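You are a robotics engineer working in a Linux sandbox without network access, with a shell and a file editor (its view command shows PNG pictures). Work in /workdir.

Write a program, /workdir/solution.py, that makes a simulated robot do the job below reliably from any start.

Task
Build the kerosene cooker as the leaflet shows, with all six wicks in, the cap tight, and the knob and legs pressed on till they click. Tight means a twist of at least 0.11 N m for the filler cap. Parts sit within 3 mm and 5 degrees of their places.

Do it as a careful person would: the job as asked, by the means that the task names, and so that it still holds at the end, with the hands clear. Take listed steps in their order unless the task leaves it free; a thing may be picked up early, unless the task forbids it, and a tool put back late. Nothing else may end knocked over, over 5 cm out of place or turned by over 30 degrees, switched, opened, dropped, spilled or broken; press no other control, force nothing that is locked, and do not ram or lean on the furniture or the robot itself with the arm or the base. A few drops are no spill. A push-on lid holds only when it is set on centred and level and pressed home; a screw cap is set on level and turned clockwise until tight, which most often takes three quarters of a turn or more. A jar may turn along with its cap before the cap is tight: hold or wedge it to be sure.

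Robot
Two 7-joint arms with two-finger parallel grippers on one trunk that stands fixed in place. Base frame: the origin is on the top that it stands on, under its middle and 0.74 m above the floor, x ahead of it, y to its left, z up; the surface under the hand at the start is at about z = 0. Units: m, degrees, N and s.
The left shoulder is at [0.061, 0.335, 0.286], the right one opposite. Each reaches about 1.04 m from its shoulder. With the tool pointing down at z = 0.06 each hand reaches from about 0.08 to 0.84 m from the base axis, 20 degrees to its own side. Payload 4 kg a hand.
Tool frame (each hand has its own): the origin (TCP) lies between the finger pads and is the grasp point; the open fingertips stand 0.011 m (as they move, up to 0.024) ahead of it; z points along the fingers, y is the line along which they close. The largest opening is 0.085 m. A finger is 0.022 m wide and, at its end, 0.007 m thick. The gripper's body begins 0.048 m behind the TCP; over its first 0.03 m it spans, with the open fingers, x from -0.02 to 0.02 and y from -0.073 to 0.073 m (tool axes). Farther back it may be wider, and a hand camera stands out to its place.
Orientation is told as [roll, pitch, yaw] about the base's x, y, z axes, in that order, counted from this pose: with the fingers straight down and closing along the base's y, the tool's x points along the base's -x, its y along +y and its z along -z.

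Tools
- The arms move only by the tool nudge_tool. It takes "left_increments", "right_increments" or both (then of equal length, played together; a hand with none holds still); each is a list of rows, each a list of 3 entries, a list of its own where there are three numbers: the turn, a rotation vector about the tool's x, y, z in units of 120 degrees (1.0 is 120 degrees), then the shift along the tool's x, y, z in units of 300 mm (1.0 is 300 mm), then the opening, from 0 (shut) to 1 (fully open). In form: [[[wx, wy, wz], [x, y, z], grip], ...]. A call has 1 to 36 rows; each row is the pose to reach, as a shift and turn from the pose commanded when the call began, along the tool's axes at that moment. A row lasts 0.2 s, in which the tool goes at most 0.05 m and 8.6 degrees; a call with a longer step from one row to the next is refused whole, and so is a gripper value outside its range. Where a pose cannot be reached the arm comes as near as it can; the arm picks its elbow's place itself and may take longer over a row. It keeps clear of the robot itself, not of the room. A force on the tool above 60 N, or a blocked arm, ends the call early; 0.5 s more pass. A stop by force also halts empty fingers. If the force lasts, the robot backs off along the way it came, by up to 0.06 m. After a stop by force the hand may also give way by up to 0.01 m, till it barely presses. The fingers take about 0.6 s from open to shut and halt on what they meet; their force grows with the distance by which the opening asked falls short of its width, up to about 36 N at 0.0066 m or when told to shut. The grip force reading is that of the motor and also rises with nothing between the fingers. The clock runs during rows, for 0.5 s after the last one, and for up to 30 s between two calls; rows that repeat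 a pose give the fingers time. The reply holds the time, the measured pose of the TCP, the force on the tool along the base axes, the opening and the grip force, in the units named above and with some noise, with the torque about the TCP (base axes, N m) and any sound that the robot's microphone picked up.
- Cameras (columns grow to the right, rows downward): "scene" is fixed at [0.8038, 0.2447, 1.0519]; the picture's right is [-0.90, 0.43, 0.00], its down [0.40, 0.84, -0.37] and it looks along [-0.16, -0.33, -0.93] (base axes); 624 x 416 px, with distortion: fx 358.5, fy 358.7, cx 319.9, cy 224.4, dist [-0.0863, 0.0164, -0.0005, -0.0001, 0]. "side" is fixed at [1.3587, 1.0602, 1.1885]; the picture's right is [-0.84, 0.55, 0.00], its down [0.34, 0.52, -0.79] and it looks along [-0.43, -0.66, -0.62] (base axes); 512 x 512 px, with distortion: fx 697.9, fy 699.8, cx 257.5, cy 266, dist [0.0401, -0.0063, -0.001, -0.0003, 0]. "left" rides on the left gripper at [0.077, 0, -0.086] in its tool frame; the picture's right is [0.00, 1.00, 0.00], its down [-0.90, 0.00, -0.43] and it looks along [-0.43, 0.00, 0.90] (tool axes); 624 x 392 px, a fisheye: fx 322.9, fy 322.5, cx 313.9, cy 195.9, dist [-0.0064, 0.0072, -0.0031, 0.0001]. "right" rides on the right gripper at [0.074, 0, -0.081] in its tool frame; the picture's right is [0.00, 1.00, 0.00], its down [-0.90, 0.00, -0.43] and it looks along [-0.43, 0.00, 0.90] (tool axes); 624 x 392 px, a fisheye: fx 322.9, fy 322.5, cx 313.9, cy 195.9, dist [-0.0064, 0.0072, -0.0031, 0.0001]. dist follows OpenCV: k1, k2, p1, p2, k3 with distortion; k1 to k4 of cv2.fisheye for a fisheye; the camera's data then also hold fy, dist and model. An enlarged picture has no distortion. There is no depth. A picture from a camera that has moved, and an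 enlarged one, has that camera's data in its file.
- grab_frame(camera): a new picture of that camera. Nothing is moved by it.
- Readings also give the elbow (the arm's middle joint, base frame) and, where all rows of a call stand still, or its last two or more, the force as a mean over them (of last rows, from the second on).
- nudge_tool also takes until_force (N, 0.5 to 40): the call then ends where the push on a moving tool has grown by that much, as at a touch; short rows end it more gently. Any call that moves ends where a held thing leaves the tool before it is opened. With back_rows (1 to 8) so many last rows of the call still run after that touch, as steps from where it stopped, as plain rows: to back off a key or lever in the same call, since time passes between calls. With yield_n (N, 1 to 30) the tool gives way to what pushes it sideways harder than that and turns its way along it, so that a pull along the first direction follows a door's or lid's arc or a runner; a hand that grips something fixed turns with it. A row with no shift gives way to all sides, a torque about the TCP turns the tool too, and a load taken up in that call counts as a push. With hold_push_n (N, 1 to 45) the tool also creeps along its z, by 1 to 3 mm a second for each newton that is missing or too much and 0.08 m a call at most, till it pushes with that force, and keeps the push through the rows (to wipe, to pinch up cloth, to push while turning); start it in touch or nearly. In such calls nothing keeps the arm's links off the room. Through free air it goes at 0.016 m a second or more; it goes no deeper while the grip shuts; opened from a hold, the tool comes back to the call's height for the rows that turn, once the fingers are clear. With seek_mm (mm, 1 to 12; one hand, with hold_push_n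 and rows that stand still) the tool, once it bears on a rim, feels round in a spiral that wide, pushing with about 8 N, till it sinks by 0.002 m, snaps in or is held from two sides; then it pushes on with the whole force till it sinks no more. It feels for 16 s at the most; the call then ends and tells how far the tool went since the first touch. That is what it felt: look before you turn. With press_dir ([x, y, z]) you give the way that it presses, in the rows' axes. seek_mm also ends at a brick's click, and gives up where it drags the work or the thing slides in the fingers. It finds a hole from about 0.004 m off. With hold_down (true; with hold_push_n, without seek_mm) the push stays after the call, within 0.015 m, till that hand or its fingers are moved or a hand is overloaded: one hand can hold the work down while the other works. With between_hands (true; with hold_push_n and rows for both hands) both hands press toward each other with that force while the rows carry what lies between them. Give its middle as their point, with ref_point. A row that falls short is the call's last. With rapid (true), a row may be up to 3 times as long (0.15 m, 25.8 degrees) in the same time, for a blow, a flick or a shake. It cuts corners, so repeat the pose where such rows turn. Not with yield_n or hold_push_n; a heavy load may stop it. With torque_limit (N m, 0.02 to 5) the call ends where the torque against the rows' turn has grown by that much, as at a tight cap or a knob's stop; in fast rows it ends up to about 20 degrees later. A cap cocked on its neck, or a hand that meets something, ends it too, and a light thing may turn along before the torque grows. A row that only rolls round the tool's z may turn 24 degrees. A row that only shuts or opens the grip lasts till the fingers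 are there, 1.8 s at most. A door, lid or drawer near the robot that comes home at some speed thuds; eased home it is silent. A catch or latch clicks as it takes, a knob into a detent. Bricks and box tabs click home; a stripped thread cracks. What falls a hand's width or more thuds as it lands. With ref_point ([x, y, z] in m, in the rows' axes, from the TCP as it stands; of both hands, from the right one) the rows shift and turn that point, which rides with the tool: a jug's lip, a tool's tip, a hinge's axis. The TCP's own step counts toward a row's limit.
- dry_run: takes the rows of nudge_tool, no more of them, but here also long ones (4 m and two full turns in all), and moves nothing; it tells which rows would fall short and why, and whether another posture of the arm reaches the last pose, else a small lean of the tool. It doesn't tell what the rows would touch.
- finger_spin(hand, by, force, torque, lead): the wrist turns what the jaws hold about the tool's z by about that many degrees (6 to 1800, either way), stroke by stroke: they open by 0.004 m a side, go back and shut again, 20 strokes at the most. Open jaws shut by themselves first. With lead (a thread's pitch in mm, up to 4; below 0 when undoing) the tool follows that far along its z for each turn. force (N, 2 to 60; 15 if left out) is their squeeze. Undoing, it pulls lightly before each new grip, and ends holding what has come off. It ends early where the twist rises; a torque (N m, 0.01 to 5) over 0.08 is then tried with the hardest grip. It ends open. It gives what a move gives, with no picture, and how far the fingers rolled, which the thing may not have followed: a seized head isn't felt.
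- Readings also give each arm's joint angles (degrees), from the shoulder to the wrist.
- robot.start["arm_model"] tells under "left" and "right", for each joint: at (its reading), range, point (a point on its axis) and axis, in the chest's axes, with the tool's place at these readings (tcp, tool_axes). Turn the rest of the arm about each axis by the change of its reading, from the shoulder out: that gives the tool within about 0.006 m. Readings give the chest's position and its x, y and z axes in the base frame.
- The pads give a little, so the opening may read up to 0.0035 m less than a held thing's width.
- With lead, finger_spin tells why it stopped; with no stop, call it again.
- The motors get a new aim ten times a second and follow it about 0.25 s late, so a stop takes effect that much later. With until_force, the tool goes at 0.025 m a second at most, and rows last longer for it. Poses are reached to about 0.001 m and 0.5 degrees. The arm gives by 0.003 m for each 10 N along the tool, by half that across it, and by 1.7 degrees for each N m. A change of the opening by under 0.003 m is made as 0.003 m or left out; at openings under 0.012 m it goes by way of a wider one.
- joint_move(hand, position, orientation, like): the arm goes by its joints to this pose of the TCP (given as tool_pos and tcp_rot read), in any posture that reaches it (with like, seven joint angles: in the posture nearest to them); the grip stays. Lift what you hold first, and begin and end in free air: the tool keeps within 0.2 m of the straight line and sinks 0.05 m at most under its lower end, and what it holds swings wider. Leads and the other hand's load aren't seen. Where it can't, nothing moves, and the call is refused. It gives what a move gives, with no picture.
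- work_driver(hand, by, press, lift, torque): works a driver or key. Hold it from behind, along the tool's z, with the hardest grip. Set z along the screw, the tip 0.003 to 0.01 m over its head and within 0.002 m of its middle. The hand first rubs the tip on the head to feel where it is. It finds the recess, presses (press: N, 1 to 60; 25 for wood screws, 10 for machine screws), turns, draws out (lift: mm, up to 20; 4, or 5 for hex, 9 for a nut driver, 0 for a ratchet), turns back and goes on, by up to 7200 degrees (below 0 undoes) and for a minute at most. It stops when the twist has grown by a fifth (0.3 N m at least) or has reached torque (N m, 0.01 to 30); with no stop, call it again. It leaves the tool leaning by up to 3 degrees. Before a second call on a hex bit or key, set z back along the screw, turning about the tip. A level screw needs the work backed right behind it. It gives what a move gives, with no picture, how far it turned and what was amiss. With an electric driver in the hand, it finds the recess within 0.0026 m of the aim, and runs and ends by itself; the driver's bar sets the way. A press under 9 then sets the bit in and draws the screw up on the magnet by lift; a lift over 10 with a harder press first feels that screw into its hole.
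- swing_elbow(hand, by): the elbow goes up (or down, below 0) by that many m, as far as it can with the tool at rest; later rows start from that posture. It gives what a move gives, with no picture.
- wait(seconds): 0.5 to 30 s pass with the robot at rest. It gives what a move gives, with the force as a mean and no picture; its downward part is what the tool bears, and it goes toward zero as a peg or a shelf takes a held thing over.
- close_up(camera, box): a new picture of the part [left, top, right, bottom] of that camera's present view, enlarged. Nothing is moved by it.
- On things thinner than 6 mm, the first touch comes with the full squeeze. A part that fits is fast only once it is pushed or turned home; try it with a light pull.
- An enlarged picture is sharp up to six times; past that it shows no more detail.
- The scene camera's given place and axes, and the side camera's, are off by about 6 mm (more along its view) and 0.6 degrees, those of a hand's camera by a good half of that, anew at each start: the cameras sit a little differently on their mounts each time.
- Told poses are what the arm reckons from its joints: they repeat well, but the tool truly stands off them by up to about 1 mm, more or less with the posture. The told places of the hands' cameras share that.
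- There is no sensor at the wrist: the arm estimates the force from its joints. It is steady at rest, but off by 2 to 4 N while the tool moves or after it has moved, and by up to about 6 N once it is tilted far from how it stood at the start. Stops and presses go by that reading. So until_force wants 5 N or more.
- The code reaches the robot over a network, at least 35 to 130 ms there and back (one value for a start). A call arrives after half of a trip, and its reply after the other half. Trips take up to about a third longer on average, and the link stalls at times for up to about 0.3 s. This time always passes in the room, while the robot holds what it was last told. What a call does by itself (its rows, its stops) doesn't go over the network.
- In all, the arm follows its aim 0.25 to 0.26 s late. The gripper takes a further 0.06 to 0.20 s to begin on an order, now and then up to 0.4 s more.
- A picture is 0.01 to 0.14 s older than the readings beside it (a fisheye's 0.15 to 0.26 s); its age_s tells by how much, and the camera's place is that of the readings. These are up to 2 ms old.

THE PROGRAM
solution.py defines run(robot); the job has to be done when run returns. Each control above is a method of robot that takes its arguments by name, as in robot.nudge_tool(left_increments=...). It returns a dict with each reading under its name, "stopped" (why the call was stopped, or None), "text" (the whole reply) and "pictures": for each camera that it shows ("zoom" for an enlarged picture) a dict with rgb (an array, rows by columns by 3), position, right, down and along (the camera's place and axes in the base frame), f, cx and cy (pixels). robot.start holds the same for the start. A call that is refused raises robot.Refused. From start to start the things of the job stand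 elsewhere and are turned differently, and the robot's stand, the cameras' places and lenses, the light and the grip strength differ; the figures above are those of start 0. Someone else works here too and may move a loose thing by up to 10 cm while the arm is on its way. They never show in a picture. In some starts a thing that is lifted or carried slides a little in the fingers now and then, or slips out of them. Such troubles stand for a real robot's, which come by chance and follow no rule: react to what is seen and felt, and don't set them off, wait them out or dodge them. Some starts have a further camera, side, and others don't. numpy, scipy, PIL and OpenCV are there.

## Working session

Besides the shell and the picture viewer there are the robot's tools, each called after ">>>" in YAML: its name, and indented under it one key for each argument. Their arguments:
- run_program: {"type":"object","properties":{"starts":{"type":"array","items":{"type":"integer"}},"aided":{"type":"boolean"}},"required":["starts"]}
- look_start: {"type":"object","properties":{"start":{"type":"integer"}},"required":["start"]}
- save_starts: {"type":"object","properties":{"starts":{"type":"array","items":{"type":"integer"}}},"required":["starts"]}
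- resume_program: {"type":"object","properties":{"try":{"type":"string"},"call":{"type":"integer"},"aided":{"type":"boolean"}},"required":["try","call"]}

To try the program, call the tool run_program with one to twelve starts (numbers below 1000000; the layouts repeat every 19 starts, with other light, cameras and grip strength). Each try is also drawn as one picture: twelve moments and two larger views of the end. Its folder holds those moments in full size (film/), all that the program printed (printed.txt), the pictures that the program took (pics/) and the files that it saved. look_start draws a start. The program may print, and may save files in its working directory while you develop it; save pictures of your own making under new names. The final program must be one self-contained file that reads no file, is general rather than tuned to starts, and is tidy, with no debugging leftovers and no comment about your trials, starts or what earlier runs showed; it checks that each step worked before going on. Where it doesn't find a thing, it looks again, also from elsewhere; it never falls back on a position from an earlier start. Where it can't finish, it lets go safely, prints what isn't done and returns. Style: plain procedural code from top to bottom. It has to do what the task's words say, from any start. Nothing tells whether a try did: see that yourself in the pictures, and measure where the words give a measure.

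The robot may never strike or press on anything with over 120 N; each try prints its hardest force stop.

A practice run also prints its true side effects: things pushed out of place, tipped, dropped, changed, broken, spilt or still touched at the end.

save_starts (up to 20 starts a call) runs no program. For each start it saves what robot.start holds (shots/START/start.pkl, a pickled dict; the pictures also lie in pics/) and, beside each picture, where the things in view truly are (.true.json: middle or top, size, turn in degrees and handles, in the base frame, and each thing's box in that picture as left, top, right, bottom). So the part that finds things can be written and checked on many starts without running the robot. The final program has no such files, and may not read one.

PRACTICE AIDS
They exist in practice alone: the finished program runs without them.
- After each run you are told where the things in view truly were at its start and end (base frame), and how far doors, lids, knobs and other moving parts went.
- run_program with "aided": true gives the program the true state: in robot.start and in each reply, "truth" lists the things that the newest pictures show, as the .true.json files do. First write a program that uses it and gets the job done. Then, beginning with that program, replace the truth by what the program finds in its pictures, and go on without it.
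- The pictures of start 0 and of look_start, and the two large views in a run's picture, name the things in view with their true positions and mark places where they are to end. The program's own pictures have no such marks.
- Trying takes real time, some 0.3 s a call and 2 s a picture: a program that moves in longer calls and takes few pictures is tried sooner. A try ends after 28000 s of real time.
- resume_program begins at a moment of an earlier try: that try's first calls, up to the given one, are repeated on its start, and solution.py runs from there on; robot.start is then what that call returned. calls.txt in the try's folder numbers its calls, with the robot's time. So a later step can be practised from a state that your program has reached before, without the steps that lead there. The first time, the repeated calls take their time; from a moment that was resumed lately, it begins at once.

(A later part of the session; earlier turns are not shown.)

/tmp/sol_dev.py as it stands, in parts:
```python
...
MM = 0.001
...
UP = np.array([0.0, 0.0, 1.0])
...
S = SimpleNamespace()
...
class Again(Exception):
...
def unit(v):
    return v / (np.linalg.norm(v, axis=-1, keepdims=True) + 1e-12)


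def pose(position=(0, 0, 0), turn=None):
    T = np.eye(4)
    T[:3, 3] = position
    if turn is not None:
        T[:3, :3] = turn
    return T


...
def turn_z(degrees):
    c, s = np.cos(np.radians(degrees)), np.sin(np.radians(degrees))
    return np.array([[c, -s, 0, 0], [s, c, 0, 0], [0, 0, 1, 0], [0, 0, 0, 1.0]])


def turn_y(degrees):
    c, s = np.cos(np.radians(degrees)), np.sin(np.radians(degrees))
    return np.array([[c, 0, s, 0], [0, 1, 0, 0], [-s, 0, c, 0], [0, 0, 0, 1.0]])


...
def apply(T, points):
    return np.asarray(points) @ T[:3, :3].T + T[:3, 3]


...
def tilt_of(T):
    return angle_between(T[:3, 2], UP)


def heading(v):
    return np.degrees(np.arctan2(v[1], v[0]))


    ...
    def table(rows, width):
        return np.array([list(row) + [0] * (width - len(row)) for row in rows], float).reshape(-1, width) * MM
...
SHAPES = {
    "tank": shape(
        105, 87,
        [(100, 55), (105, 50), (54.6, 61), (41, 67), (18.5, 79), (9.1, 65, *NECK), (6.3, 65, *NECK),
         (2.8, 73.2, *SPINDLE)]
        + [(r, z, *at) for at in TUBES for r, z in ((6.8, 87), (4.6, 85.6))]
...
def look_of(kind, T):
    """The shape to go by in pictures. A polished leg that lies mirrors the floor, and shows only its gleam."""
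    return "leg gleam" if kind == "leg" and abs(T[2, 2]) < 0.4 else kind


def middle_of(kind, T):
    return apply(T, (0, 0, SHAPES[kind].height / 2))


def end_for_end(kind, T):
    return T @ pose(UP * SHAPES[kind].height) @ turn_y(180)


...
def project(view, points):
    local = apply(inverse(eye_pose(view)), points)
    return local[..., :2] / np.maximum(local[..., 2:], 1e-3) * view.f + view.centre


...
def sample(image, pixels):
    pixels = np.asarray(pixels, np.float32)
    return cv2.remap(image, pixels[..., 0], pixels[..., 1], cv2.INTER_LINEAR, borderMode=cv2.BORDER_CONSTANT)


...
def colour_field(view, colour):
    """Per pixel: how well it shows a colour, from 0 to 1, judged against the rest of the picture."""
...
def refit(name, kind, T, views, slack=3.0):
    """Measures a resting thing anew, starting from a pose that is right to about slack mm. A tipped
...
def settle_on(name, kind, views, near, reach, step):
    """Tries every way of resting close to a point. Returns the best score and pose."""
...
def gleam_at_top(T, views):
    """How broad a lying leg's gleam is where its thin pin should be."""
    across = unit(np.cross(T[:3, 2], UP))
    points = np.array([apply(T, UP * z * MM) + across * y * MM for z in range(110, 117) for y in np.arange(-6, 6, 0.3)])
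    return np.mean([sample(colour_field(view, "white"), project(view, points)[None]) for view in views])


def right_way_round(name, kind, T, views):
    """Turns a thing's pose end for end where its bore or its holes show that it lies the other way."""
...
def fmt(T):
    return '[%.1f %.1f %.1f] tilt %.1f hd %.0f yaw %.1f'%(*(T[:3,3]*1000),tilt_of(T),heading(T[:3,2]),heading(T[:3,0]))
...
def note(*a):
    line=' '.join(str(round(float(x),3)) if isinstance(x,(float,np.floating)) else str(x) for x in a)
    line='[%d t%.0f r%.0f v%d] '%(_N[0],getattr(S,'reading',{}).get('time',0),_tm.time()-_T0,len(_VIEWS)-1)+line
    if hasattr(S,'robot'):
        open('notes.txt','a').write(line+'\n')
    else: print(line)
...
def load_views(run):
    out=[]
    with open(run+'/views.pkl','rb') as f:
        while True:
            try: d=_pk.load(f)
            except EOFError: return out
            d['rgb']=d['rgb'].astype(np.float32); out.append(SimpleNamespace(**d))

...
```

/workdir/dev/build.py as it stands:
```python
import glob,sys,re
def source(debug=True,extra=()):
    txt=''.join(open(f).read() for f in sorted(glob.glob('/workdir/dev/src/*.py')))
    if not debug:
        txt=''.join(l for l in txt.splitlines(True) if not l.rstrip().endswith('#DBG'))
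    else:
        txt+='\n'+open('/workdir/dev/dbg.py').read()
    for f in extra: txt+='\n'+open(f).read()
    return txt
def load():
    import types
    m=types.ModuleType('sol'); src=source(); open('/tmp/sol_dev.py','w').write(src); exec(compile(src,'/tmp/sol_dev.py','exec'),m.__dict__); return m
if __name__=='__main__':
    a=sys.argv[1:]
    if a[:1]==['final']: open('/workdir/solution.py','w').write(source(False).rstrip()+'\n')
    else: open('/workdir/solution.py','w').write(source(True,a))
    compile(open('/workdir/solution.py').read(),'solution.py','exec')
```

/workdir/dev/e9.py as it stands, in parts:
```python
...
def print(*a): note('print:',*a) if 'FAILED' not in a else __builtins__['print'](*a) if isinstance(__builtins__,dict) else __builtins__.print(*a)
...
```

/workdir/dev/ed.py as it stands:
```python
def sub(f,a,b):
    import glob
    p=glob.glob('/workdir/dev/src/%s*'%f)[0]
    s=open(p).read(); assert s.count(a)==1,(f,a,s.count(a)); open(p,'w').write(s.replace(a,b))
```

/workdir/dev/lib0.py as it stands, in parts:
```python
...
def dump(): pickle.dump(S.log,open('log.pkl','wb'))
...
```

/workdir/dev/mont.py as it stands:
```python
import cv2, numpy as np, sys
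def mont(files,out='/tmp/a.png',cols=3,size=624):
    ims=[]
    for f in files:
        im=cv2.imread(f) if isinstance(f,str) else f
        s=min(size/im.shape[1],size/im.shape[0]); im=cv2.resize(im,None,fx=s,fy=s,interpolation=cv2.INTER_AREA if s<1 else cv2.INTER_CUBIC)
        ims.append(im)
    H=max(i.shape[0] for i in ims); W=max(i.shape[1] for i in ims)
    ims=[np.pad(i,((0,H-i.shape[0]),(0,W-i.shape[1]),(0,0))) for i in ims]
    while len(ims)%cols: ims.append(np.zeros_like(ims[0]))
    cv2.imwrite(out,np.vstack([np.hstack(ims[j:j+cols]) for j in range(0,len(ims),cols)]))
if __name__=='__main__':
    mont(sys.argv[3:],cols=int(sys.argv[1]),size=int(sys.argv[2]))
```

View /tmp/b.png

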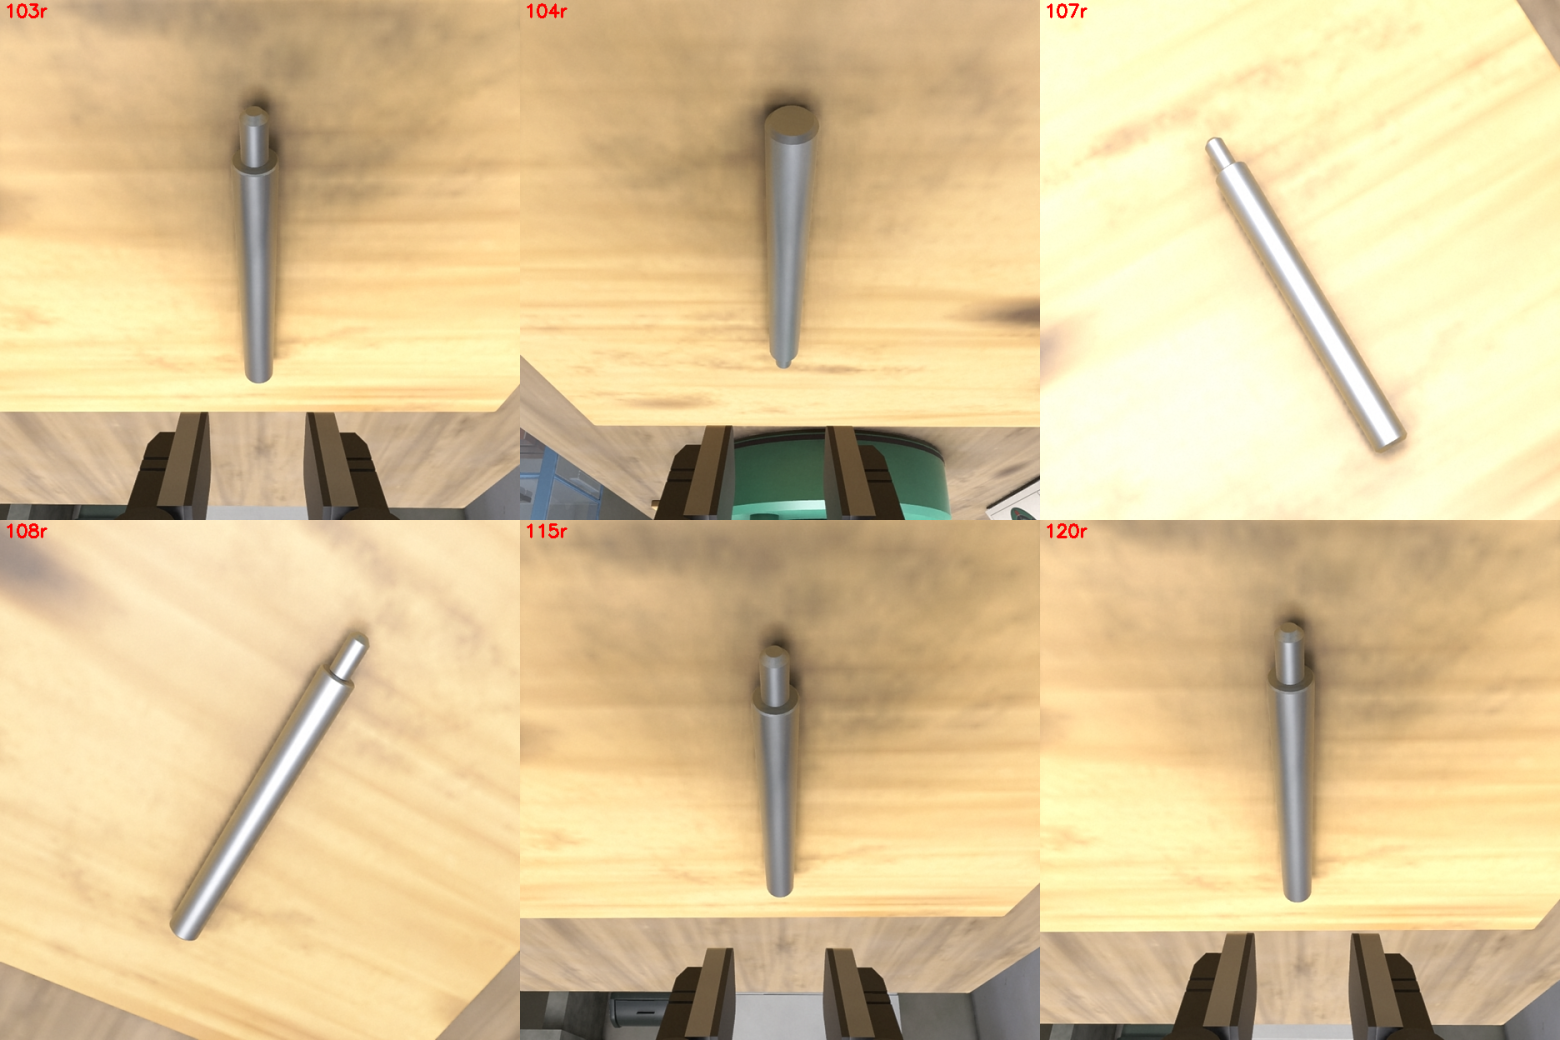

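View /tmp/a.png

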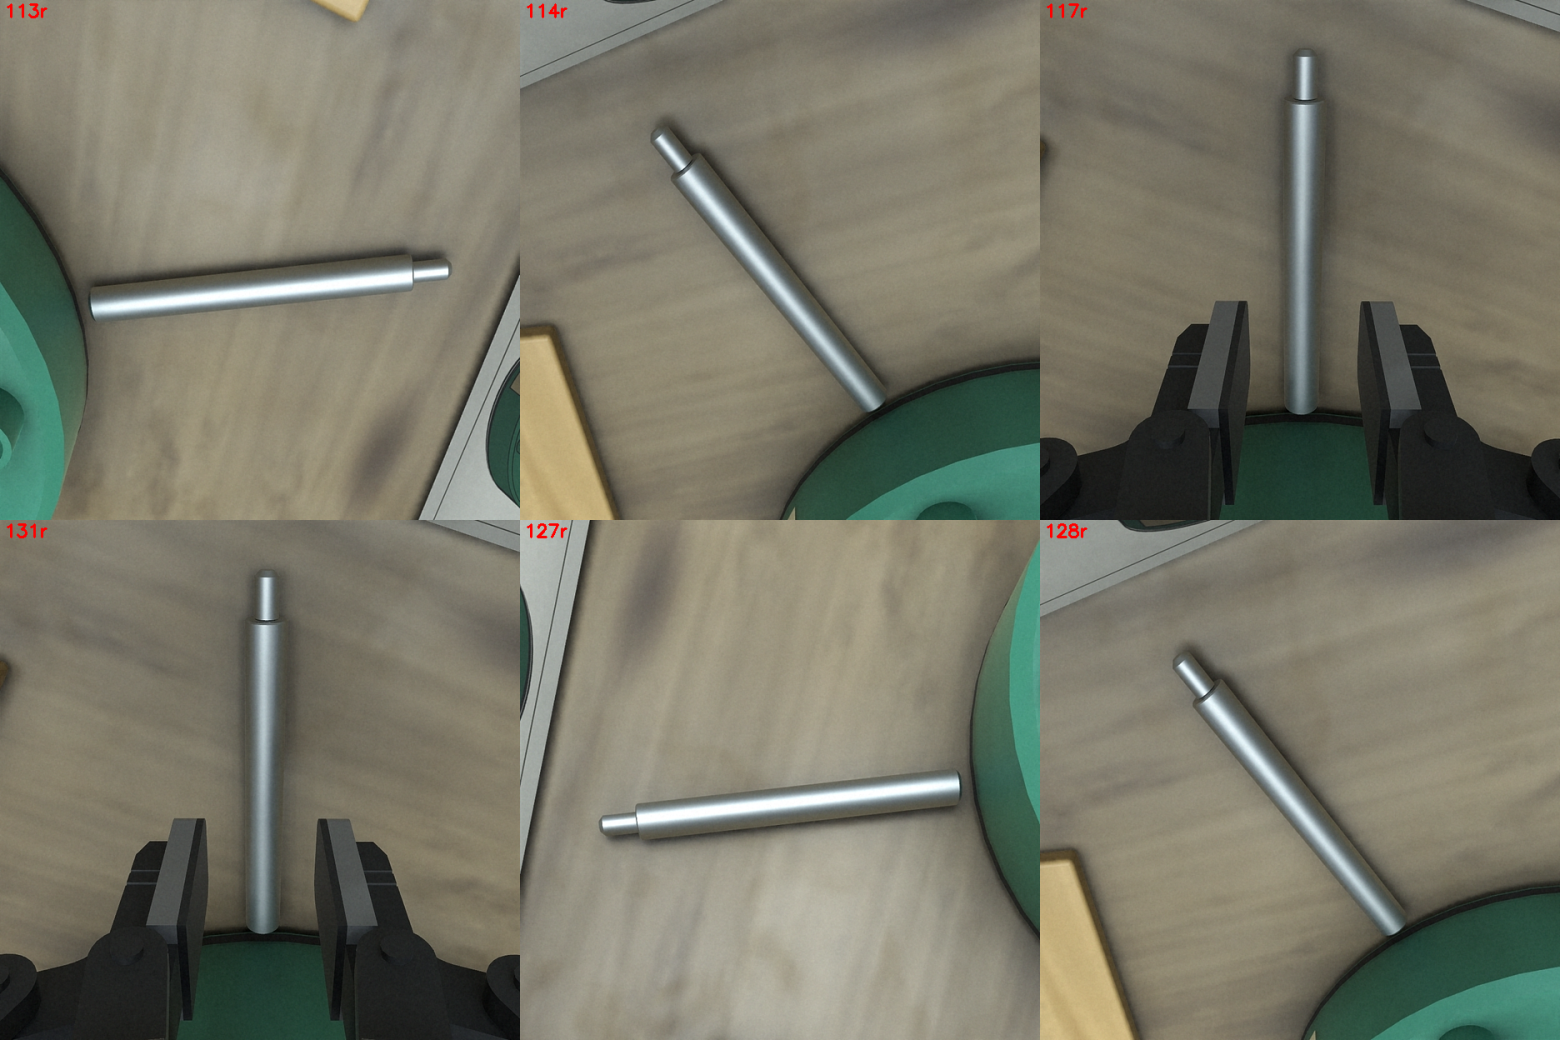

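```bash
cd /workdir/dev; cat > t42.py <<'EOF'
import build,sys,glob,pickle; M=build.load(); globals().update(M.__dict__)
# collect close views with a lying leg
import re
out=[]
for run in sorted(glob.glob('/workdir/runs/020_*')):
    V=None
    for l in open(run+'/notes.txt'):
        m=re.match(r'\[(\d+) t\d+ r\d+ v(\d+)\] (examine|look|second look) (leg \d) .*?\[([-\d. ]+)\] tilt ([\d.]+) hd ([-\d]+)',l)
        if not m or not 60<float(m[6])<120: continue
        sc=l.split(m[4])[1].split()
        if m[3]=='examine' and float(sc[0])<.4: continue
        V=V or load_views(run); i=int(m[2])
        T=pose(np.array(list(map(float,m[5].split())))*MM)@turn_z(float(m[7]))@turn_y(float(m[6]))
        vs=[V[i-1],V[i]] if m[3]=='examine' else [V[i]]
        for v in vs: v.rgb=v.rgb.astype(np.uint8)
        if out and out[-1][:2]==(run.split('/')[-1],i): continue
        out.append((run.split('/')[-1],i,m[4],T,vs))
pickle.dump(out,open('legs.pkl','wb'))
for k,o in enumerate(out): print(k,o[0],o[1],o[2],len(o[4]),fmt(o[3])[:-10])
EOF
python3 t42.py | awk '{printf "%s; ", $0} END {print ""}' | sed 's/020_start//g; s/tilt //g' | cut -c1-4500
```

```text
0 0 89 leg 2 2 [625.8 -228.1 15.0] 90.0 hd -153 ; 1 0 90 leg 2 1 [626.1 -225.5 15.0] 90.0 hd -152 ; 2 0 98 leg 3 2 [595.7 64.0 5.9] 89.9 hd 152; 3 0 100 leg 3 2 [594.8 63.6 5.8] 89.8 hd 152; 4 10 114 leg 3 2 [328.2 -39.2 6.0] 89.9 hd 2; 5 10 116 leg 3 2 [330.9 -40.8 6.0] 89.8 hd 2; 6 10 117 leg 3 1 [341.7 -34.9 6.0] 90.0 hd 2; 7 10 121 leg 3 2 [328.9 -39.0 6.0] 89.9 hd 2; 8 10 123 leg 3 2 [442.9 4.3 5.9] 89.9 hd -159 ; 9 10 124 leg 3 1 [341.8 -34.5 6.0] 90.0 hd 2; 10 10 128 leg 3 2 [440.3 7.6 6.1] 90.0 hd -157 ; 11 10 130 leg 3 2 [331.4 -41.8 6.0] 89.9 hd 2; 12 10 131 leg 3 1 [341.7 -34.2 6.0] 90.0 hd 2; 13 10 133 leg 3 2 [441.3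 4.6 6.1] 90.1 hd -15; 14 10 134 leg 3 1 [330.7 -38.5 6.0] 89.9 hd 2; 15 10 136 leg 3 2 [342.0 -35.8 6.1] 90.1 hd 22 ; 16 12 87 leg 1 2 [615.1 245.1 15.3] 90.3 hd -10; 17 12 89 leg 1 2 [578.3 129.6 14.9] 90.0 hd 7; 18 12 103 leg 3 1 [538.4 -257.1 14.9] 89.9 hd -89; 19 12 104 leg 3 1 [538.0 -382.4 14.9] 89.9 hd 9; 20 12 108 leg 3 2 [539.2 -379.4 15.0] 90.0 hd 9; 21 12 109 leg 3 1 [538.3 -258.8 14.8] 89.8 hd -90; 22 12 110 leg 3 1 [537.8 -382.6 14.9] 89.9 hd 9; 23 12 114 leg 3 2 [538.4 -257.3 15.0] 90.0 hd -91; 24 12 115 leg 3 1 [537.5 -255.5 15.0] 90.0 hd -92; 25 12 119 leg 3 2 [538.9 -379.4 14.9] 90.0 hd 9; 26 12 120 leg 3 1 [537.3 -255.6 15.0] 90.0 hd -92; 27 12 124 leg 3 2 [537.4 -379.7 14.8] 90.0 hd 8; 28 12 125 leg 3 1 [537.7 -255.9 15.0] 90.0 hd -92; 29 12 129 leg 3 2 [539.0 -258.7 14.7] 89.9 hd -90; 30 12 130 leg 3 1 [536.8 -256.1 15.0] 90.0 hd -92; 31 4 178 leg 1 2 [315.1 -153.9 6.1] 90.2 hd 88; 32 4 180 leg 1 2 [315.1 -154.1 6.0] 90.1 hd 88; 33 4 185 leg 2 2 [459.6 -198.2 14.0] 67.7 hd 8; 34 4 186 leg 2 1 [476.0 -76.7 38.6] 101.3 hd -9; 35 4 187 leg 2 1 [475.9 -74.8 38.9] 103.1 hd -9; 36 4 197 leg 2 2 [715.4 -132.1 6.1] 90.3 hd 102; 37 4 198 leg 2 1 [691.0 -12.7 6.0] 90.0 hd -79; 38 4 212 leg 3 2 [658.0 -313.8 15.2] 90.2 hd 97; 39 4 213 leg 3 1 [644.6 -193.2 15.0] 90.0 hd -85; 40 4 217 leg 3 2 [659.8 -315.6 14.9] 90.0 hd 9; 41 4 218 leg 3 1 [645.1 -193.5 15.0] 90.0 hd -83; 42 4 222 leg 3 2 [659.9 -315.4 14.9] 90.0 hd 9; 43 4 223 leg 3 1 [644.3 -193.1 15.0] 90.0 hd -82; 44 4 227 leg 3 2 [658.6 -314.0 15.1] 90.2 hd 97; 45 4 228 leg 3 1 [644.6 -193.7 15.0] 90.0 hd -82; 46 4 232 leg 3 2 [659.7 -315.4 15.0] 90.0 hd 9; 47 4 233 leg 3 1 [645.1 -193.2 15.0] 90.0 hd -83; 48 4 237 leg 3 2 [659.8 -315.6 14.9] 90.0 hd 9; 49 4 238 leg 3 1 [643.9 -192.8 15.0] 90.0 hd -82; 50 4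 242 leg 3 2 [645.5 -194.4 15.0] 90.0 hd -83; 51 4 243 leg 3 1 [644.4 -192.8 15.0] 90.0 hd -83; 52 4 247 leg 3 2 [658.5 -313.8 15.1] 90.2 hd 97; 53 4 248 leg 3 1 [644.8 -193.5 15.0] 90.0 hd -82; 54 4 252 leg 3 2 [658.5 -314.2 15.1] 90.2 hd 97; 55 4 253 leg 3 1 [644.2 -192.4 15.0] 90.0 hd -82; 56 8 85 leg 2 2 [306.9 -293.0 5.7] 83.7 hd -23; 57 8 86 leg 2 1 [420.2 -339.9 17.3] 96.0 hd 158; 
```

```bash
cd /workdir/dev; cat > t43.py <<'EOF'
import build,sys,glob,pickle; M=build.load(); globals().update(M.__dict__)
from mont import mont
L=pickle.load(open('legs.pkl','rb')); ims=[]
for k,j in ((0,0),(1,0),(2,1),(6,0),(16,1),(19,0),(20,0),(31,0),(33,1),(34,0),(38,0),(39,0),(56,0),(57,0)):
    v=L[k][4][j]; log=np.log(cv2.GaussianBlur(v.rgb.astype(np.float32),(0,0),1)+10); r,g,b=np.moveaxis(log-np.median(log[::4,::4],axis=(0,1)),2,0)
    f=np.clip((b-r+.1)/.7,0,1); im=np.hstack([v.rgb[...,::-1],np.repeat((f*255).astype(np.uint8)[...,None],3,2)]).copy()
    cv2.putText(im,str(k),(5,40),0,1.5,(0,0,255),3); ims.append(cv2.resize(im,(520,260),interpolation=cv2.INTER_AREA))
ims.append(ims[0]*0)
cv2.imwrite('/tmp/a.png',np.vstack([np.hstack(ims[i:i+3]) for i in range(0,15,3)]))
EOF
python3 t43.py
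```

```text
(no output)
```

View /tmp/a.png

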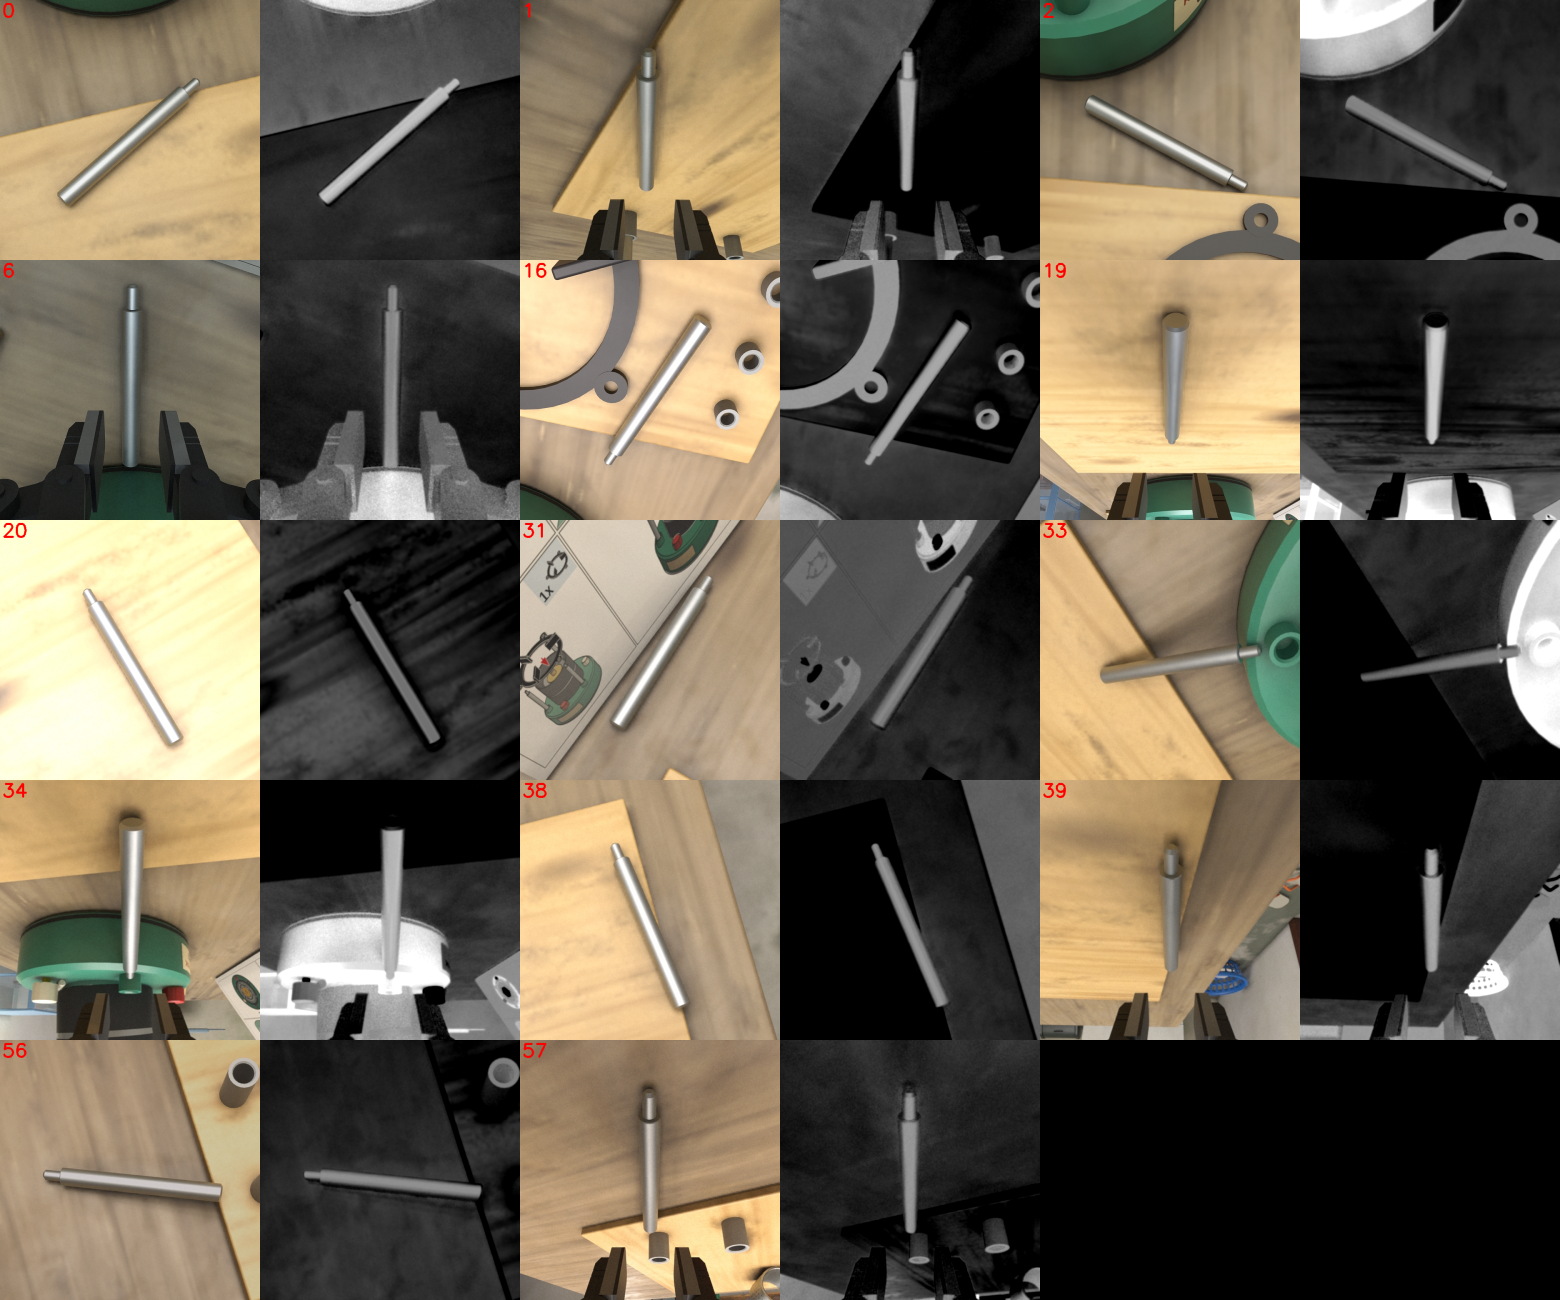

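```bash
cd /workdir/dev; cat > /tmp/p.py <<'EOF'
from ed import sub
sub('20','''def shape(radius, height, circles=(), walls=(), solids=(), lines=(), colour=None, face=(), grain=0.15):''',
'''def shape(radius, height, circles=(), walls=(), solids=(), lines=(), colour=None, face=(), grain=0.15, raised=0):''')
sub('20','''    face: points that should show the named colour; grain: how far ribs make the edges stray."""''',
'''    face: points that should show the named colour; grain: how far ribs make the edges stray;
    raised: how much higher up than the thing itself its outline shows."""''')
sub('20','''face=table(face, 3), grain=grain * MM)''','''face=table(face, 3), grain=grain * MM, raised=raised * MM)''')
sub('20','''    "leg gleam": shape(6, 121, [(1.7, 120.5), (2.8, 0.5)], [(3.1, 2, 106), (1.9, 109, 120)], [(0, 1, 1, 120)],
                       colour="white", face=[(0, 0, z) for z in range(2, 121, 9)], grain=0.9),
''','''    "lying leg": shape(6, 121, [(1.5, 120.5), (4.2, 0.5)], [(4.3, 1, 107), (2.5, 109, 120)], [(0, 4.2, 1, 107)],
                       colour="bright", face=[(0, 0, z) for z in range(2, 121, 9)], grain=0.6, raised=2),
''')
sub('20','''def look_of(kind, T):
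    """The shape to go by in pictures. A polished leg that lies mirrors the floor, and shows only its gleam."""
    return "leg gleam" if kind == "leg" and abs(T[2, 2]) < 0.4 else kind


''','')
sub('20','''    return points[free], tangents[free]
''','''    return points[free] + form.raised * T[2, :3], tangents[free]
''')
sub('30','''def in_sight(view''','''def as_seen(kind, T, views):
    """The shape and the pictures to go by. A polished leg that lies mirrors the wood in its flanks;
    only its top shows, as a thinner rod that is bluer than its surroundings."""
    if kind != "leg" or abs(T[2, 2]) > 0.4:
        return kind, views
    for view in views:
        if "blueness" not in view.maps:
            blueness = 150 * (view.rgb[..., [2] * 3] + 10) / (view.rgb[..., :1] + 10)
            view.maps["blueness"] = SimpleNamespace(**{**vars(view), "rgb": blueness, "maps": {}})
    return "lying leg", [view.maps["blueness"] for view in views]


def in_sight(view''')
sub('30','''    kind = look_of(kind, stance)
''','''    kind, views = as_seen(kind, stance, views)
''')
sub('30','''    kind = look_of(kind, start)
''','''    kind, views = as_seen(kind, start, views)
''')
sub('60','''    form, shades = SHAPES[look_of(kind, T)], []
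    colour, points = form.colour, apply(T, form.face)
''','''    kind, views = as_seen(kind, T, views)
    colour, points, shades = SHAPES[kind].colour, apply(T, SHAPES[kind].face), []
''')
sub('60','''def gleam_at_top(T, views):
    """How broad a lying leg's gleam is where its thin pin should be."""
    across = unit(np.cross(T[:3, 2], UP))
    points = np.array([apply(T, UP * z * MM) + across * y * MM for z in range(110, 117) for y in np.arange(-6, 6, 0.3)])
    return np.mean([sample(colour_field(view, "white"), project(view, points)[None]) for view in views])


''','')
sub('60','''    if look_of(kind, T) == "leg gleam":
        note("pin", gleam_at_top(T, views), gleam_at_top(flipped, views))  #DBG
        return min((T, flipped), key=lambda U: gleam_at_top(U, views))
''','''    if kind == "leg" and tilt_of(T) > 60:
        fits = [refit(name, kind, U @ pose(UP * along), views, 2) for U in (T, flipped) for along in (0, -0.012, 0.012)]
        note("pin", np.round([share for _, share in fits], 2))  #DBG
        return max(fits, key=lambda found: found[1])[0]
''')
sub('60','''where its bore or its holes show''','''where its holes, its pin or its bore show''')
EOF
PYTHONPATH=. python3 /tmp/p.py; grep -n "look_of\|gleam" src/*.py; cat > t44.py <<'EOF'
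import build,sys,glob,pickle,time; M=build.load(); globals().update(M.__dict__)
L=pickle.load(open('legs.pkl','rb')); log=[]
M.note=lambda *a: log.append(a[1]) if a[0]=='pin' else 0
ks=list(map(int,sys.argv[1:])) or range(len(L)); res={}
for k in ks:
    run,i,name,T,vs=L[k]
    for v in vs: v.rgb=v.rgb.astype(np.float32)
    S.things=dict(vs[-1].things); S.held={}; S.mount_error=vs[-1].mount_error; t=time.time(); log.clear()
    score,U=settle_on(name,'leg',vs,middle_of('leg',T),.016 if len(vs)>1 else .012,.0016)
    U,share=refit(name,'leg',U,vs,1.0); U=right_way_round(name,'leg',U,vs); res[k]=U
    tr=[x for x in (vs[-1].truth or []) if 'leg' in str(x.get('name',''))]
    m=middle_of('leg',U); d=min([np.array(x['middle'] if 'middle' in x else x.get('pos'))-m for x in tr] or [np.full(3,np.nan)],key=np.linalg.norm) if 0 else ''
    print(k,run[9:],len(vs),'%.2f %.2f'%(score,share),np.round(m/MM,1),'tilt %.1f hd %.1f'%(tilt_of(U),heading(U[:3,2])),*log,'%.0fs'%(time.time()-t),flush=True)
    for v in vs: v.maps={}
pickle.dump(res,open('/tmp/legres.pkl','wb'))
EOF
(python3 t44.py $(seq 0 2 57) > /tmp/1.txt 2>&1 &); python3 t44.py $(seq 1 2 57) > /tmp/2.txt 2>&1; sleep 15; cat /tmp/1.txt /tmp/2.txt | sort -n | tr -s ' ' | cut -c1-130
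```

```text
0 0 2 0.74 0.69 [ 573.2 -256.3 15. ] tilt 90.0 hd 26.9 [0.69 0.43 0.58 0.72 0.45 0.47] 3s
1 0 1 0.73 0.70 [ 573.7 -254.1 15.1] tilt 90.4 hd 27.1 [0.7 0.44 0.42 0.46 0.37 0.47] 2s
2 0 2 0.68 0.66 [543. 92.3 5.7] tilt 89.9 hd 152.5 [0.66 0.44 0.44 0.53 0.37 0.44] 4s
3 0 2 0.67 0.65 [542.3 92. 5.7] tilt 90.2 hd 152.4 [0.66 0.45 0.44 0.53 0.36 0.46] 3s
4 10 2 0.54 0.49 [384.9 -18.1 6.1] tilt 89.9 hd -157.9 [0.49 0.37 0.62 0.71 0.56 0.47] 3s
5 10 2 0.66 0.68 [384.9 -17.8 6. ] tilt 89.8 hd -157.9 [0.68 0.52 0.42 0.48 0.34 0.62] 3s
6 10 1 0.63 0.64 [385.2 -18.3 6.2] tilt 90.3 hd -158.4 [0.64 0.47 0.54 0.39 0.39 0.55] 3s
7 10 2 0.66 0.68 [384.9 -17.8 6.2] tilt 89.9 hd -158.0 [0.68 0.49 0.42 0.48 0.34 0.61] 3s
8 10 2 0.63 0.69 [384.9 -18.1 6.1] tilt 90.0 hd -158.0 [0.69 0.51 0.41 0.47 0.33 0.6 ] 4s
9 10 1 0.49 0.46 [398.5 -12.9 6. ] tilt 90.0 hd 21.8 [0.46 0.34 0.6 0.5 0.48 0.42] 2s
10 10 2 0.51 0.50 [385.4 -17.9 6.1] tilt 89.9 hd -157.9 [0.49 0.35 0.61 0.69 0.52 0.42] 3s
11 10 2 0.66 0.68 [385.1 -17.8 6.1] tilt 89.9 hd -157.8 [0.68 0.51 0.42 0.48 0.35 0.59] 3s
12 10 1 0.63 0.63 [385.3 -18.2 6.2] tilt 90.3 hd -158.3 [0.65 0.46 0.54 0.39 0.32 0.57] 3s
13 10 2 0.53 0.50 [385.1 -17.8 6.1] tilt 89.9 hd -157.9 [0.5 0.34 0.61 0.66 0.52 0.42] 2s
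14 10 1 0.64 0.64 [385.4 -18.2 6.2] tilt 90.4 hd -158.1 [0.65 0.47 0.4 0.37 0.31 0.56] 2s
15 10 2 0.65 0.68 [385.3 -18. 6.1] tilt 90.1 hd -158.0 [0.68 0.52 0.42 0.48 0.34 0.62] 3s
16 12 2 0.68 0.64 [595.8 190. 15. ] tilt 90.0 hd -107.3 [0.63 0.4 0.42 0.51 0.33 0.49] 3s
17 12 2 0.68 0.63 [595.5 188.7 14.9] tilt 89.8 hd -107.3 [0.63 0.42 0.41 0.5 0.33 0.5 ] 4s
18 12 1 0.48 0.39 [ 537.8 -318. 14.8] tilt 89.7 hd 90.1 [0.38 0.25 0.37 0.63 0.34 0.36] 1s
19 12 1 0.56 0.52 [ 536.4 -322.3 15. ] tilt 90.4 hd 90.3 [0.52 0.61 0.38 0.4 0.28 0.45] 1s
20 12 2 0.57 0.51 [ 538.9 -318.8 14.9] tilt 90.2 hd 90.0 [0.52 0.33 0.46 0.59 0.39 0.43] 1s
21 12 1 0.47 0.38 [ 537.3 -317.8 14.8] tilt 89.8 hd 90.1 [0.38 0.27 0.4 0.63 0.33 0.5 ] 1s
22 12 1 0.52 0.49 [ 536.8 -322.5 15. ] tilt 90.4 hd 89.9 [0.51 0.6 0.34 0.36 0.28 0.39] 1s
23 12 2 0.57 0.50 [ 536.3 -319.4 14.9] tilt 89.8 hd 89.6 [0.5 0.33 0.46 0.58 0.41 0.4 ] 1s
24 12 1 0.49 0.41 [ 537.4 -317.8 14.8] tilt 89.8 hd 90.1 [0.41 0.26 0.37 0.58 0.38 0.47] 1s
25 12 2 0.59 0.51 [ 538.7 -318.7 14.9] tilt 90.2 hd 89.7 [0.53 0.33 0.48 0.63 0.37 0.41] 1s
26 12 1 0.47 0.40 [ 537.9 -315.5 15. ] tilt 90.0 hd 89.8 [0.39 0.26 0.38 0.56 0.34 0.47] 1s
27 12 2 0.59 0.53 [ 538.5 -318.4 14.8] tilt 89.9 hd 89.7 [0.53 0.37 0.49 0.63 0.39 0.42] 1s
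28 12 1 0.48 0.39 [ 537.4 -317.8 14.8] tilt 89.8 hd 90.2 [0.38 0.26 0.39 0.6 0.34 0.48] 1s
29 12 2 0.59 0.53 [ 538.6 -318.7 14.9] tilt 90.2 hd 89.7 [0.53 0.34 0.48 0.62 0.39 0.39] 1s
30 12 1 0.47 0.40 [ 536.8 -318.2 14.9] tilt 90.0 hd 90.2 [0.38 0.26 0.38 0.59 0.36 0.38] 1s
31 4 2 0.49 0.51 [318.4 -93.6 5.7] tilt 90.0 hd 88.4 [0.51 0.3 0.28 0.46 0.26 0.36] 4s
32 4 2 0.53 0.54 [318.8 -94. 5.7] tilt 89.7 hd 88.3 [0.54 0.3 0.3 0.43 0.26 0.36] 5s
33 4 2 0.58 0.59 [ 467.5 -143. 37. ] tilt 67.7 hd 81.5 [0.6 0.4 0.5 0.5 0.4 0.49] 6s
34 4 1 0.38 0.40 [ 464.6 -157. 42.1] tilt 106.0 hd -98.6 [0.38 0.39 0.38 0.42 0.23 0.44] 3s
35 4 1 0.57 0.50 [ 466.9 -143.1 37. ] tilt 67.9 hd 81.5 [0.64 0.49 0.48 0.51 0.33 0.37] 4s
36 4 2 0.54 0.51 [704. -73.9 5.8] tilt 89.8 hd 102.1 [0.51 0.3 0.28 0.4 0.26 0.37] 1s
37 4 1 0.37 0.31 [704. -73.3 6.1] tilt 90.2 hd 101.9 [0.3 0.23 0.32 0.46 0.24 0.29] 1s
38 4 2 0.61 0.55 [ 651.9 -254.3 15. ] tilt 89.8 hd 97.4 [0.55 0.36 0.53 0.67 0.46 0.44] 3s
39 4 1 0.53 0.47 [ 652.4 -255.3 15.1] tilt 90.1 hd 97.3 [0.48 0.35 0.43 0.59 0.42 0.51] 1s
40 4 2 0.61 0.55 [ 651.9 -254.6 15. ] tilt 89.9 hd 97.5 [0.54 0.35 0.52 0.68 0.46 0.43] 3s
41 4 1 0.53 0.48 [ 652.4 -255.2 15.2] tilt 90.2 hd 97.4 [0.49 0.37 0.45 0.58 0.4 0.5 ] 2s
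42 4 2 0.61 0.55 [ 652.2 -254.5 15. ] tilt 89.8 hd 97.3 [0.55 0.36 0.53 0.66 0.47 0.44] 3s
43 4 1 0.51 0.46 [ 652.2 -255.2 15.1] tilt 90.1 hd 97.5 [0.46 0.36 0.46 0.6 0.39 0.49] 2s
44 4 2 0.61 0.55 [ 652.2 -254.3 15. ] tilt 89.8 hd 97.4 [0.55 0.35 0.53 0.67 0.46 0.43] 4s
45 4 1 0.63 0.57 [ 652.4 -255.4 14.9] tilt 89.7 hd 97.5 [0.57 0.39 0.35 0.4 0.33 0.45] 2s
46 4 2 0.62 0.55 [ 651.9 -254.4 15. ] tilt 89.9 hd 97.5 [0.55 0.35 0.53 0.67 0.47 0.44] 3s
47 4 1 0.66 0.60 [ 652.3 -255.1 15.1] tilt 89.9 hd 96.7 [0.6 0.4 0.37 0.42 0.32 0.44] 2s
48 4 2 0.62 0.55 [ 652. -254.5 14.9] tilt 89.8 hd 97.4 [0.55 0.36 0.53 0.67 0.47 0.44] 2s
49 4 1 0.52 0.45 [ 651.8 -252.7 15.2] tilt 90.3 hd 97.3 [0.45 0.37 0.43 0.6 0.42 0.63] 2s
50 4 2 0.69 0.67 [ 652.2 -255.1 14.9] tilt 90.0 hd 97.5 [0.67 0.46 0.42 0.55 0.34 0.52] 3s
51 4 1 0.50 0.45 [ 652.4 -255.1 15.1] tilt 90.2 hd 97.4 [0.46 0.36 0.46 0.58 0.37 0.5 ] 2s
52 4 2 0.70 0.68 [ 652. -254. 15.] tilt 90.0 hd 97.4 [0.68 0.46 0.42 0.55 0.35 0.53] 2s
53 4 1 0.49 0.43 [ 652.1 -253.4 15.2] tilt 90.3 hd 97.6 [0.46 0.34 0.46 0.54 0.41 0.6 ] 2s
54 4 2 0.70 0.66 [ 652.1 -254.4 15. ] tilt 90.0 hd 97.4 [0.66 0.47 0.43 0.55 0.35 0.54] 2s
55 4 1 0.52 0.45 [ 652.3 -254.3 15.1] tilt 90.1 hd 96.9 [0.46 0.36 0.42 0.6 0.39 0.51] 2s
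56 8 2 0.55 0.56 [ 364. -318.2 8.6] tilt 93.8 hd 157.0 [0.56 0.34 0.51 0.67 0.45 0.4 ] 4s
57 8 1 0.57 0.54 [ 362.9 -316.8 6.2] tilt 90.8 hd 157.0 [0.55 0.33 0.6 0.49 0.4 0.55] 2s
```

```bash
cd /workdir/dev; cat > t45.py <<'EOF'
import build,sys,glob,pickle,time; M=build.load(); globals().update(M.__dict__)
L=pickle.load(open('legs.pkl','rb')); M.note=lambda *a: 0
ks=[0,1,2,5,6,16,18,19,20,31,33,35,36,37,38,39,56,57]; P={}
for k in ks:
    run,i,name,T,vs=L[k]
    for v in vs: v.rgb=v.rgb.astype(np.float32)
    S.things=dict(vs[-1].things); S.held={}; S.mount_error=vs[-1].mount_error
    score,U=settle_on(name,'leg',vs,middle_of('leg',T),.016 if len(vs)>1 else .012,.0016)
    P[k]=right_way_round(name,'leg',U,vs)
def ev(rb,rp,up,z0,z1,z2,g,rf=None,tip=1.5):
    SHAPES['lying leg']=shape(6,121,[(tip,z2),(rf or rb,z0)],[(rb,z0+.5,z1),(rp,z1+2,z2-.5)],[(0,rb-.1,1,107)],colour='bright',face=[(0,0,z) for z in range(2,121,9)],grain=g,raised=up)
    a=[]
    for k in ks:
        run,i,name,T,vs=L[k]; S.things=dict(vs[-1].things); S.mount_error=vs[-1].mount_error
        a.append((refit(name,'leg',P[k],vs,2)[1],refit(name,'leg',end_for_end('leg',P[k]),vs,2)[1]))
    a=np.array(a); print((rb,rp,up,z0,z1,z2,g,rf,tip),'mean %.3f min %.2f margin %.3f min %.2f'%(a[:,0].mean(),a[:,0].min(),(a[:,0]-a[:,1]).mean(),(a[:,0]-a[:,1]).min()),flush=True)
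for p in eval(sys.argv[1]): ev(*p)
EOF
(python3 t45.py "[(rb,2.5,2,.5,107,120.5,.6) for rb in (3.7,4,4.3,4.6,4.9)]+[(4.3,rp,2,.5,107,120.5,.6) for rp in (2.2,2.8)]" > /tmp/1.txt 2>&1 &); python3 t45.py "[(4.3,2.5,up,.5,107,120.5,.6) for up in (1,1.5,2.5)]+[(4.3,2.5,2,.5,107,120.5,g) for g in (.45,.8)]+[(4.3,2.5,2,1.5,107,120.5,.6),(4.3,2.5,2,.5,107,119.5,.6)]"; sleep 8; cat /tmp/1.txt
```

```text
bash:  6455 Killed                     python3 t45.py "[(4.3,2.5,up,.5,107,120.5,.6) for up in (1,1.5,2.5)]+[(4.3,2.5,2,.5,107,120.5,g) for g in (.45,.8)]+[(4.3,2.5,2,1.5,107,120.5,.6),(4.3,2.5,2,.5,107,119.5,.6)]"
```

```bash
cd /workdir/dev; free -m | head -2; cat /tmp/1.txt; pkill -f t45.py; python3 - <<'EOF'
s=open('t45.py').read()
s=s.replace("    P[k]=right_way_round(name,'leg',U,vs)\n","    P[k]=right_way_round(name,'leg',U,vs)\n    for v in vs: v.maps={}\nL={k:L[k] for k in ks}\n")
s=s.replace("vs,2)[1]))\n","vs,2)[1]))\n        for v in vs: v.maps={}\n")
open('t45.py','w').write(s)
EOF
python3 t45.py "[(rb,2.5,2,.5,107,120.5,.6) for rb in (3.7,4,4.3,4.6,4.9)]+[(4.3,rp,2,.5,107,120.5,.6) for rp in (2.2,2.8)]+[(4.3,2.5,up,.5,107,120.5,.6) for up in (1,1.5,2.5)]+[(4.3,2.5,2,.5,107,120.5,g) for g in (.45,.8)]+[(4.3,2.5,2,1.5,107,120.5,.6),(4.3,2.5,2,.5,107,119.5,.6)]"
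```

```text
               total        used        free      shared  buff/cache   available
Mem:            3984        2762        1286          13         119        1222
(3.7, 2.5, 2, 0.5, 107, 120.5, 0.6, None, 1.5) mean 0.561 min 0.36 margin 0.128 min 0.00
(4, 2.5, 2, 0.5, 107, 120.5, 0.6, None, 1.5) mean 0.608 min 0.39 margin 0.140 min 0.02
(4.3, 2.5, 2, 0.5, 107, 120.5, 0.6, None, 1.5) mean 0.616 min 0.47 margin 0.149 min 0.03
(4.6, 2.5, 2, 0.5, 107, 120.5, 0.6, None, 1.5) mean 0.596 min 0.51 margin 0.152 min 0.03
(4.9, 2.5, 2, 0.5, 107, 120.5, 0.6, None, 1.5) mean 0.548 min 0.44 margin 0.131 min 0.03
(4.3, 2.2, 2, 0.5, 107, 120.5, 0.6, None, 1.5) mean 0.617 min 0.46 margin 0.152 min 0.04
(4.3, 2.8, 2, 0.5, 107, 120.5, 0.6, None, 1.5) mean 0.611 min 0.47 margin 0.141 min 0.03
(4.3, 2.5, 1, 0.5, 107, 120.5, 0.6, None, 1.5) mean 0.618 min 0.43 margin 0.154 min 0.05
(4.3, 2.5, 1.5, 0.5, 107, 120.5, 0.6, None, 1.5) mean 0.616 min 0.44 margin 0.151 min 0.04
(4.3, 2.5, 2.5, 0.5, 107, 120.5, 0.6, None, 1.5) mean 0.615 min 0.49 margin 0.146 min 0.03
(4.3, 2.5, 2, 0.5, 107, 120.5, 0.45, None, 1.5) mean 0.546 min 0.38 margin 0.139 min 0.02
(4.3, 2.5, 2, 0.5, 107, 120.5, 0.8, None, 1.5) mean 0.682 min 0.56 margin 0.150 min 0.03
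(4.3, 2.5, 2, 1.5, 107, 120.5, 0.6, None, 1.5) mean 0.631 min 0.47 margin 0.164 min 0.05
(4.3, 2.5, 2, 0.5, 107, 119.5, 0.6, None, 1.5) mean 0.628 min 0.48 margin 0.169 min 0.05
```

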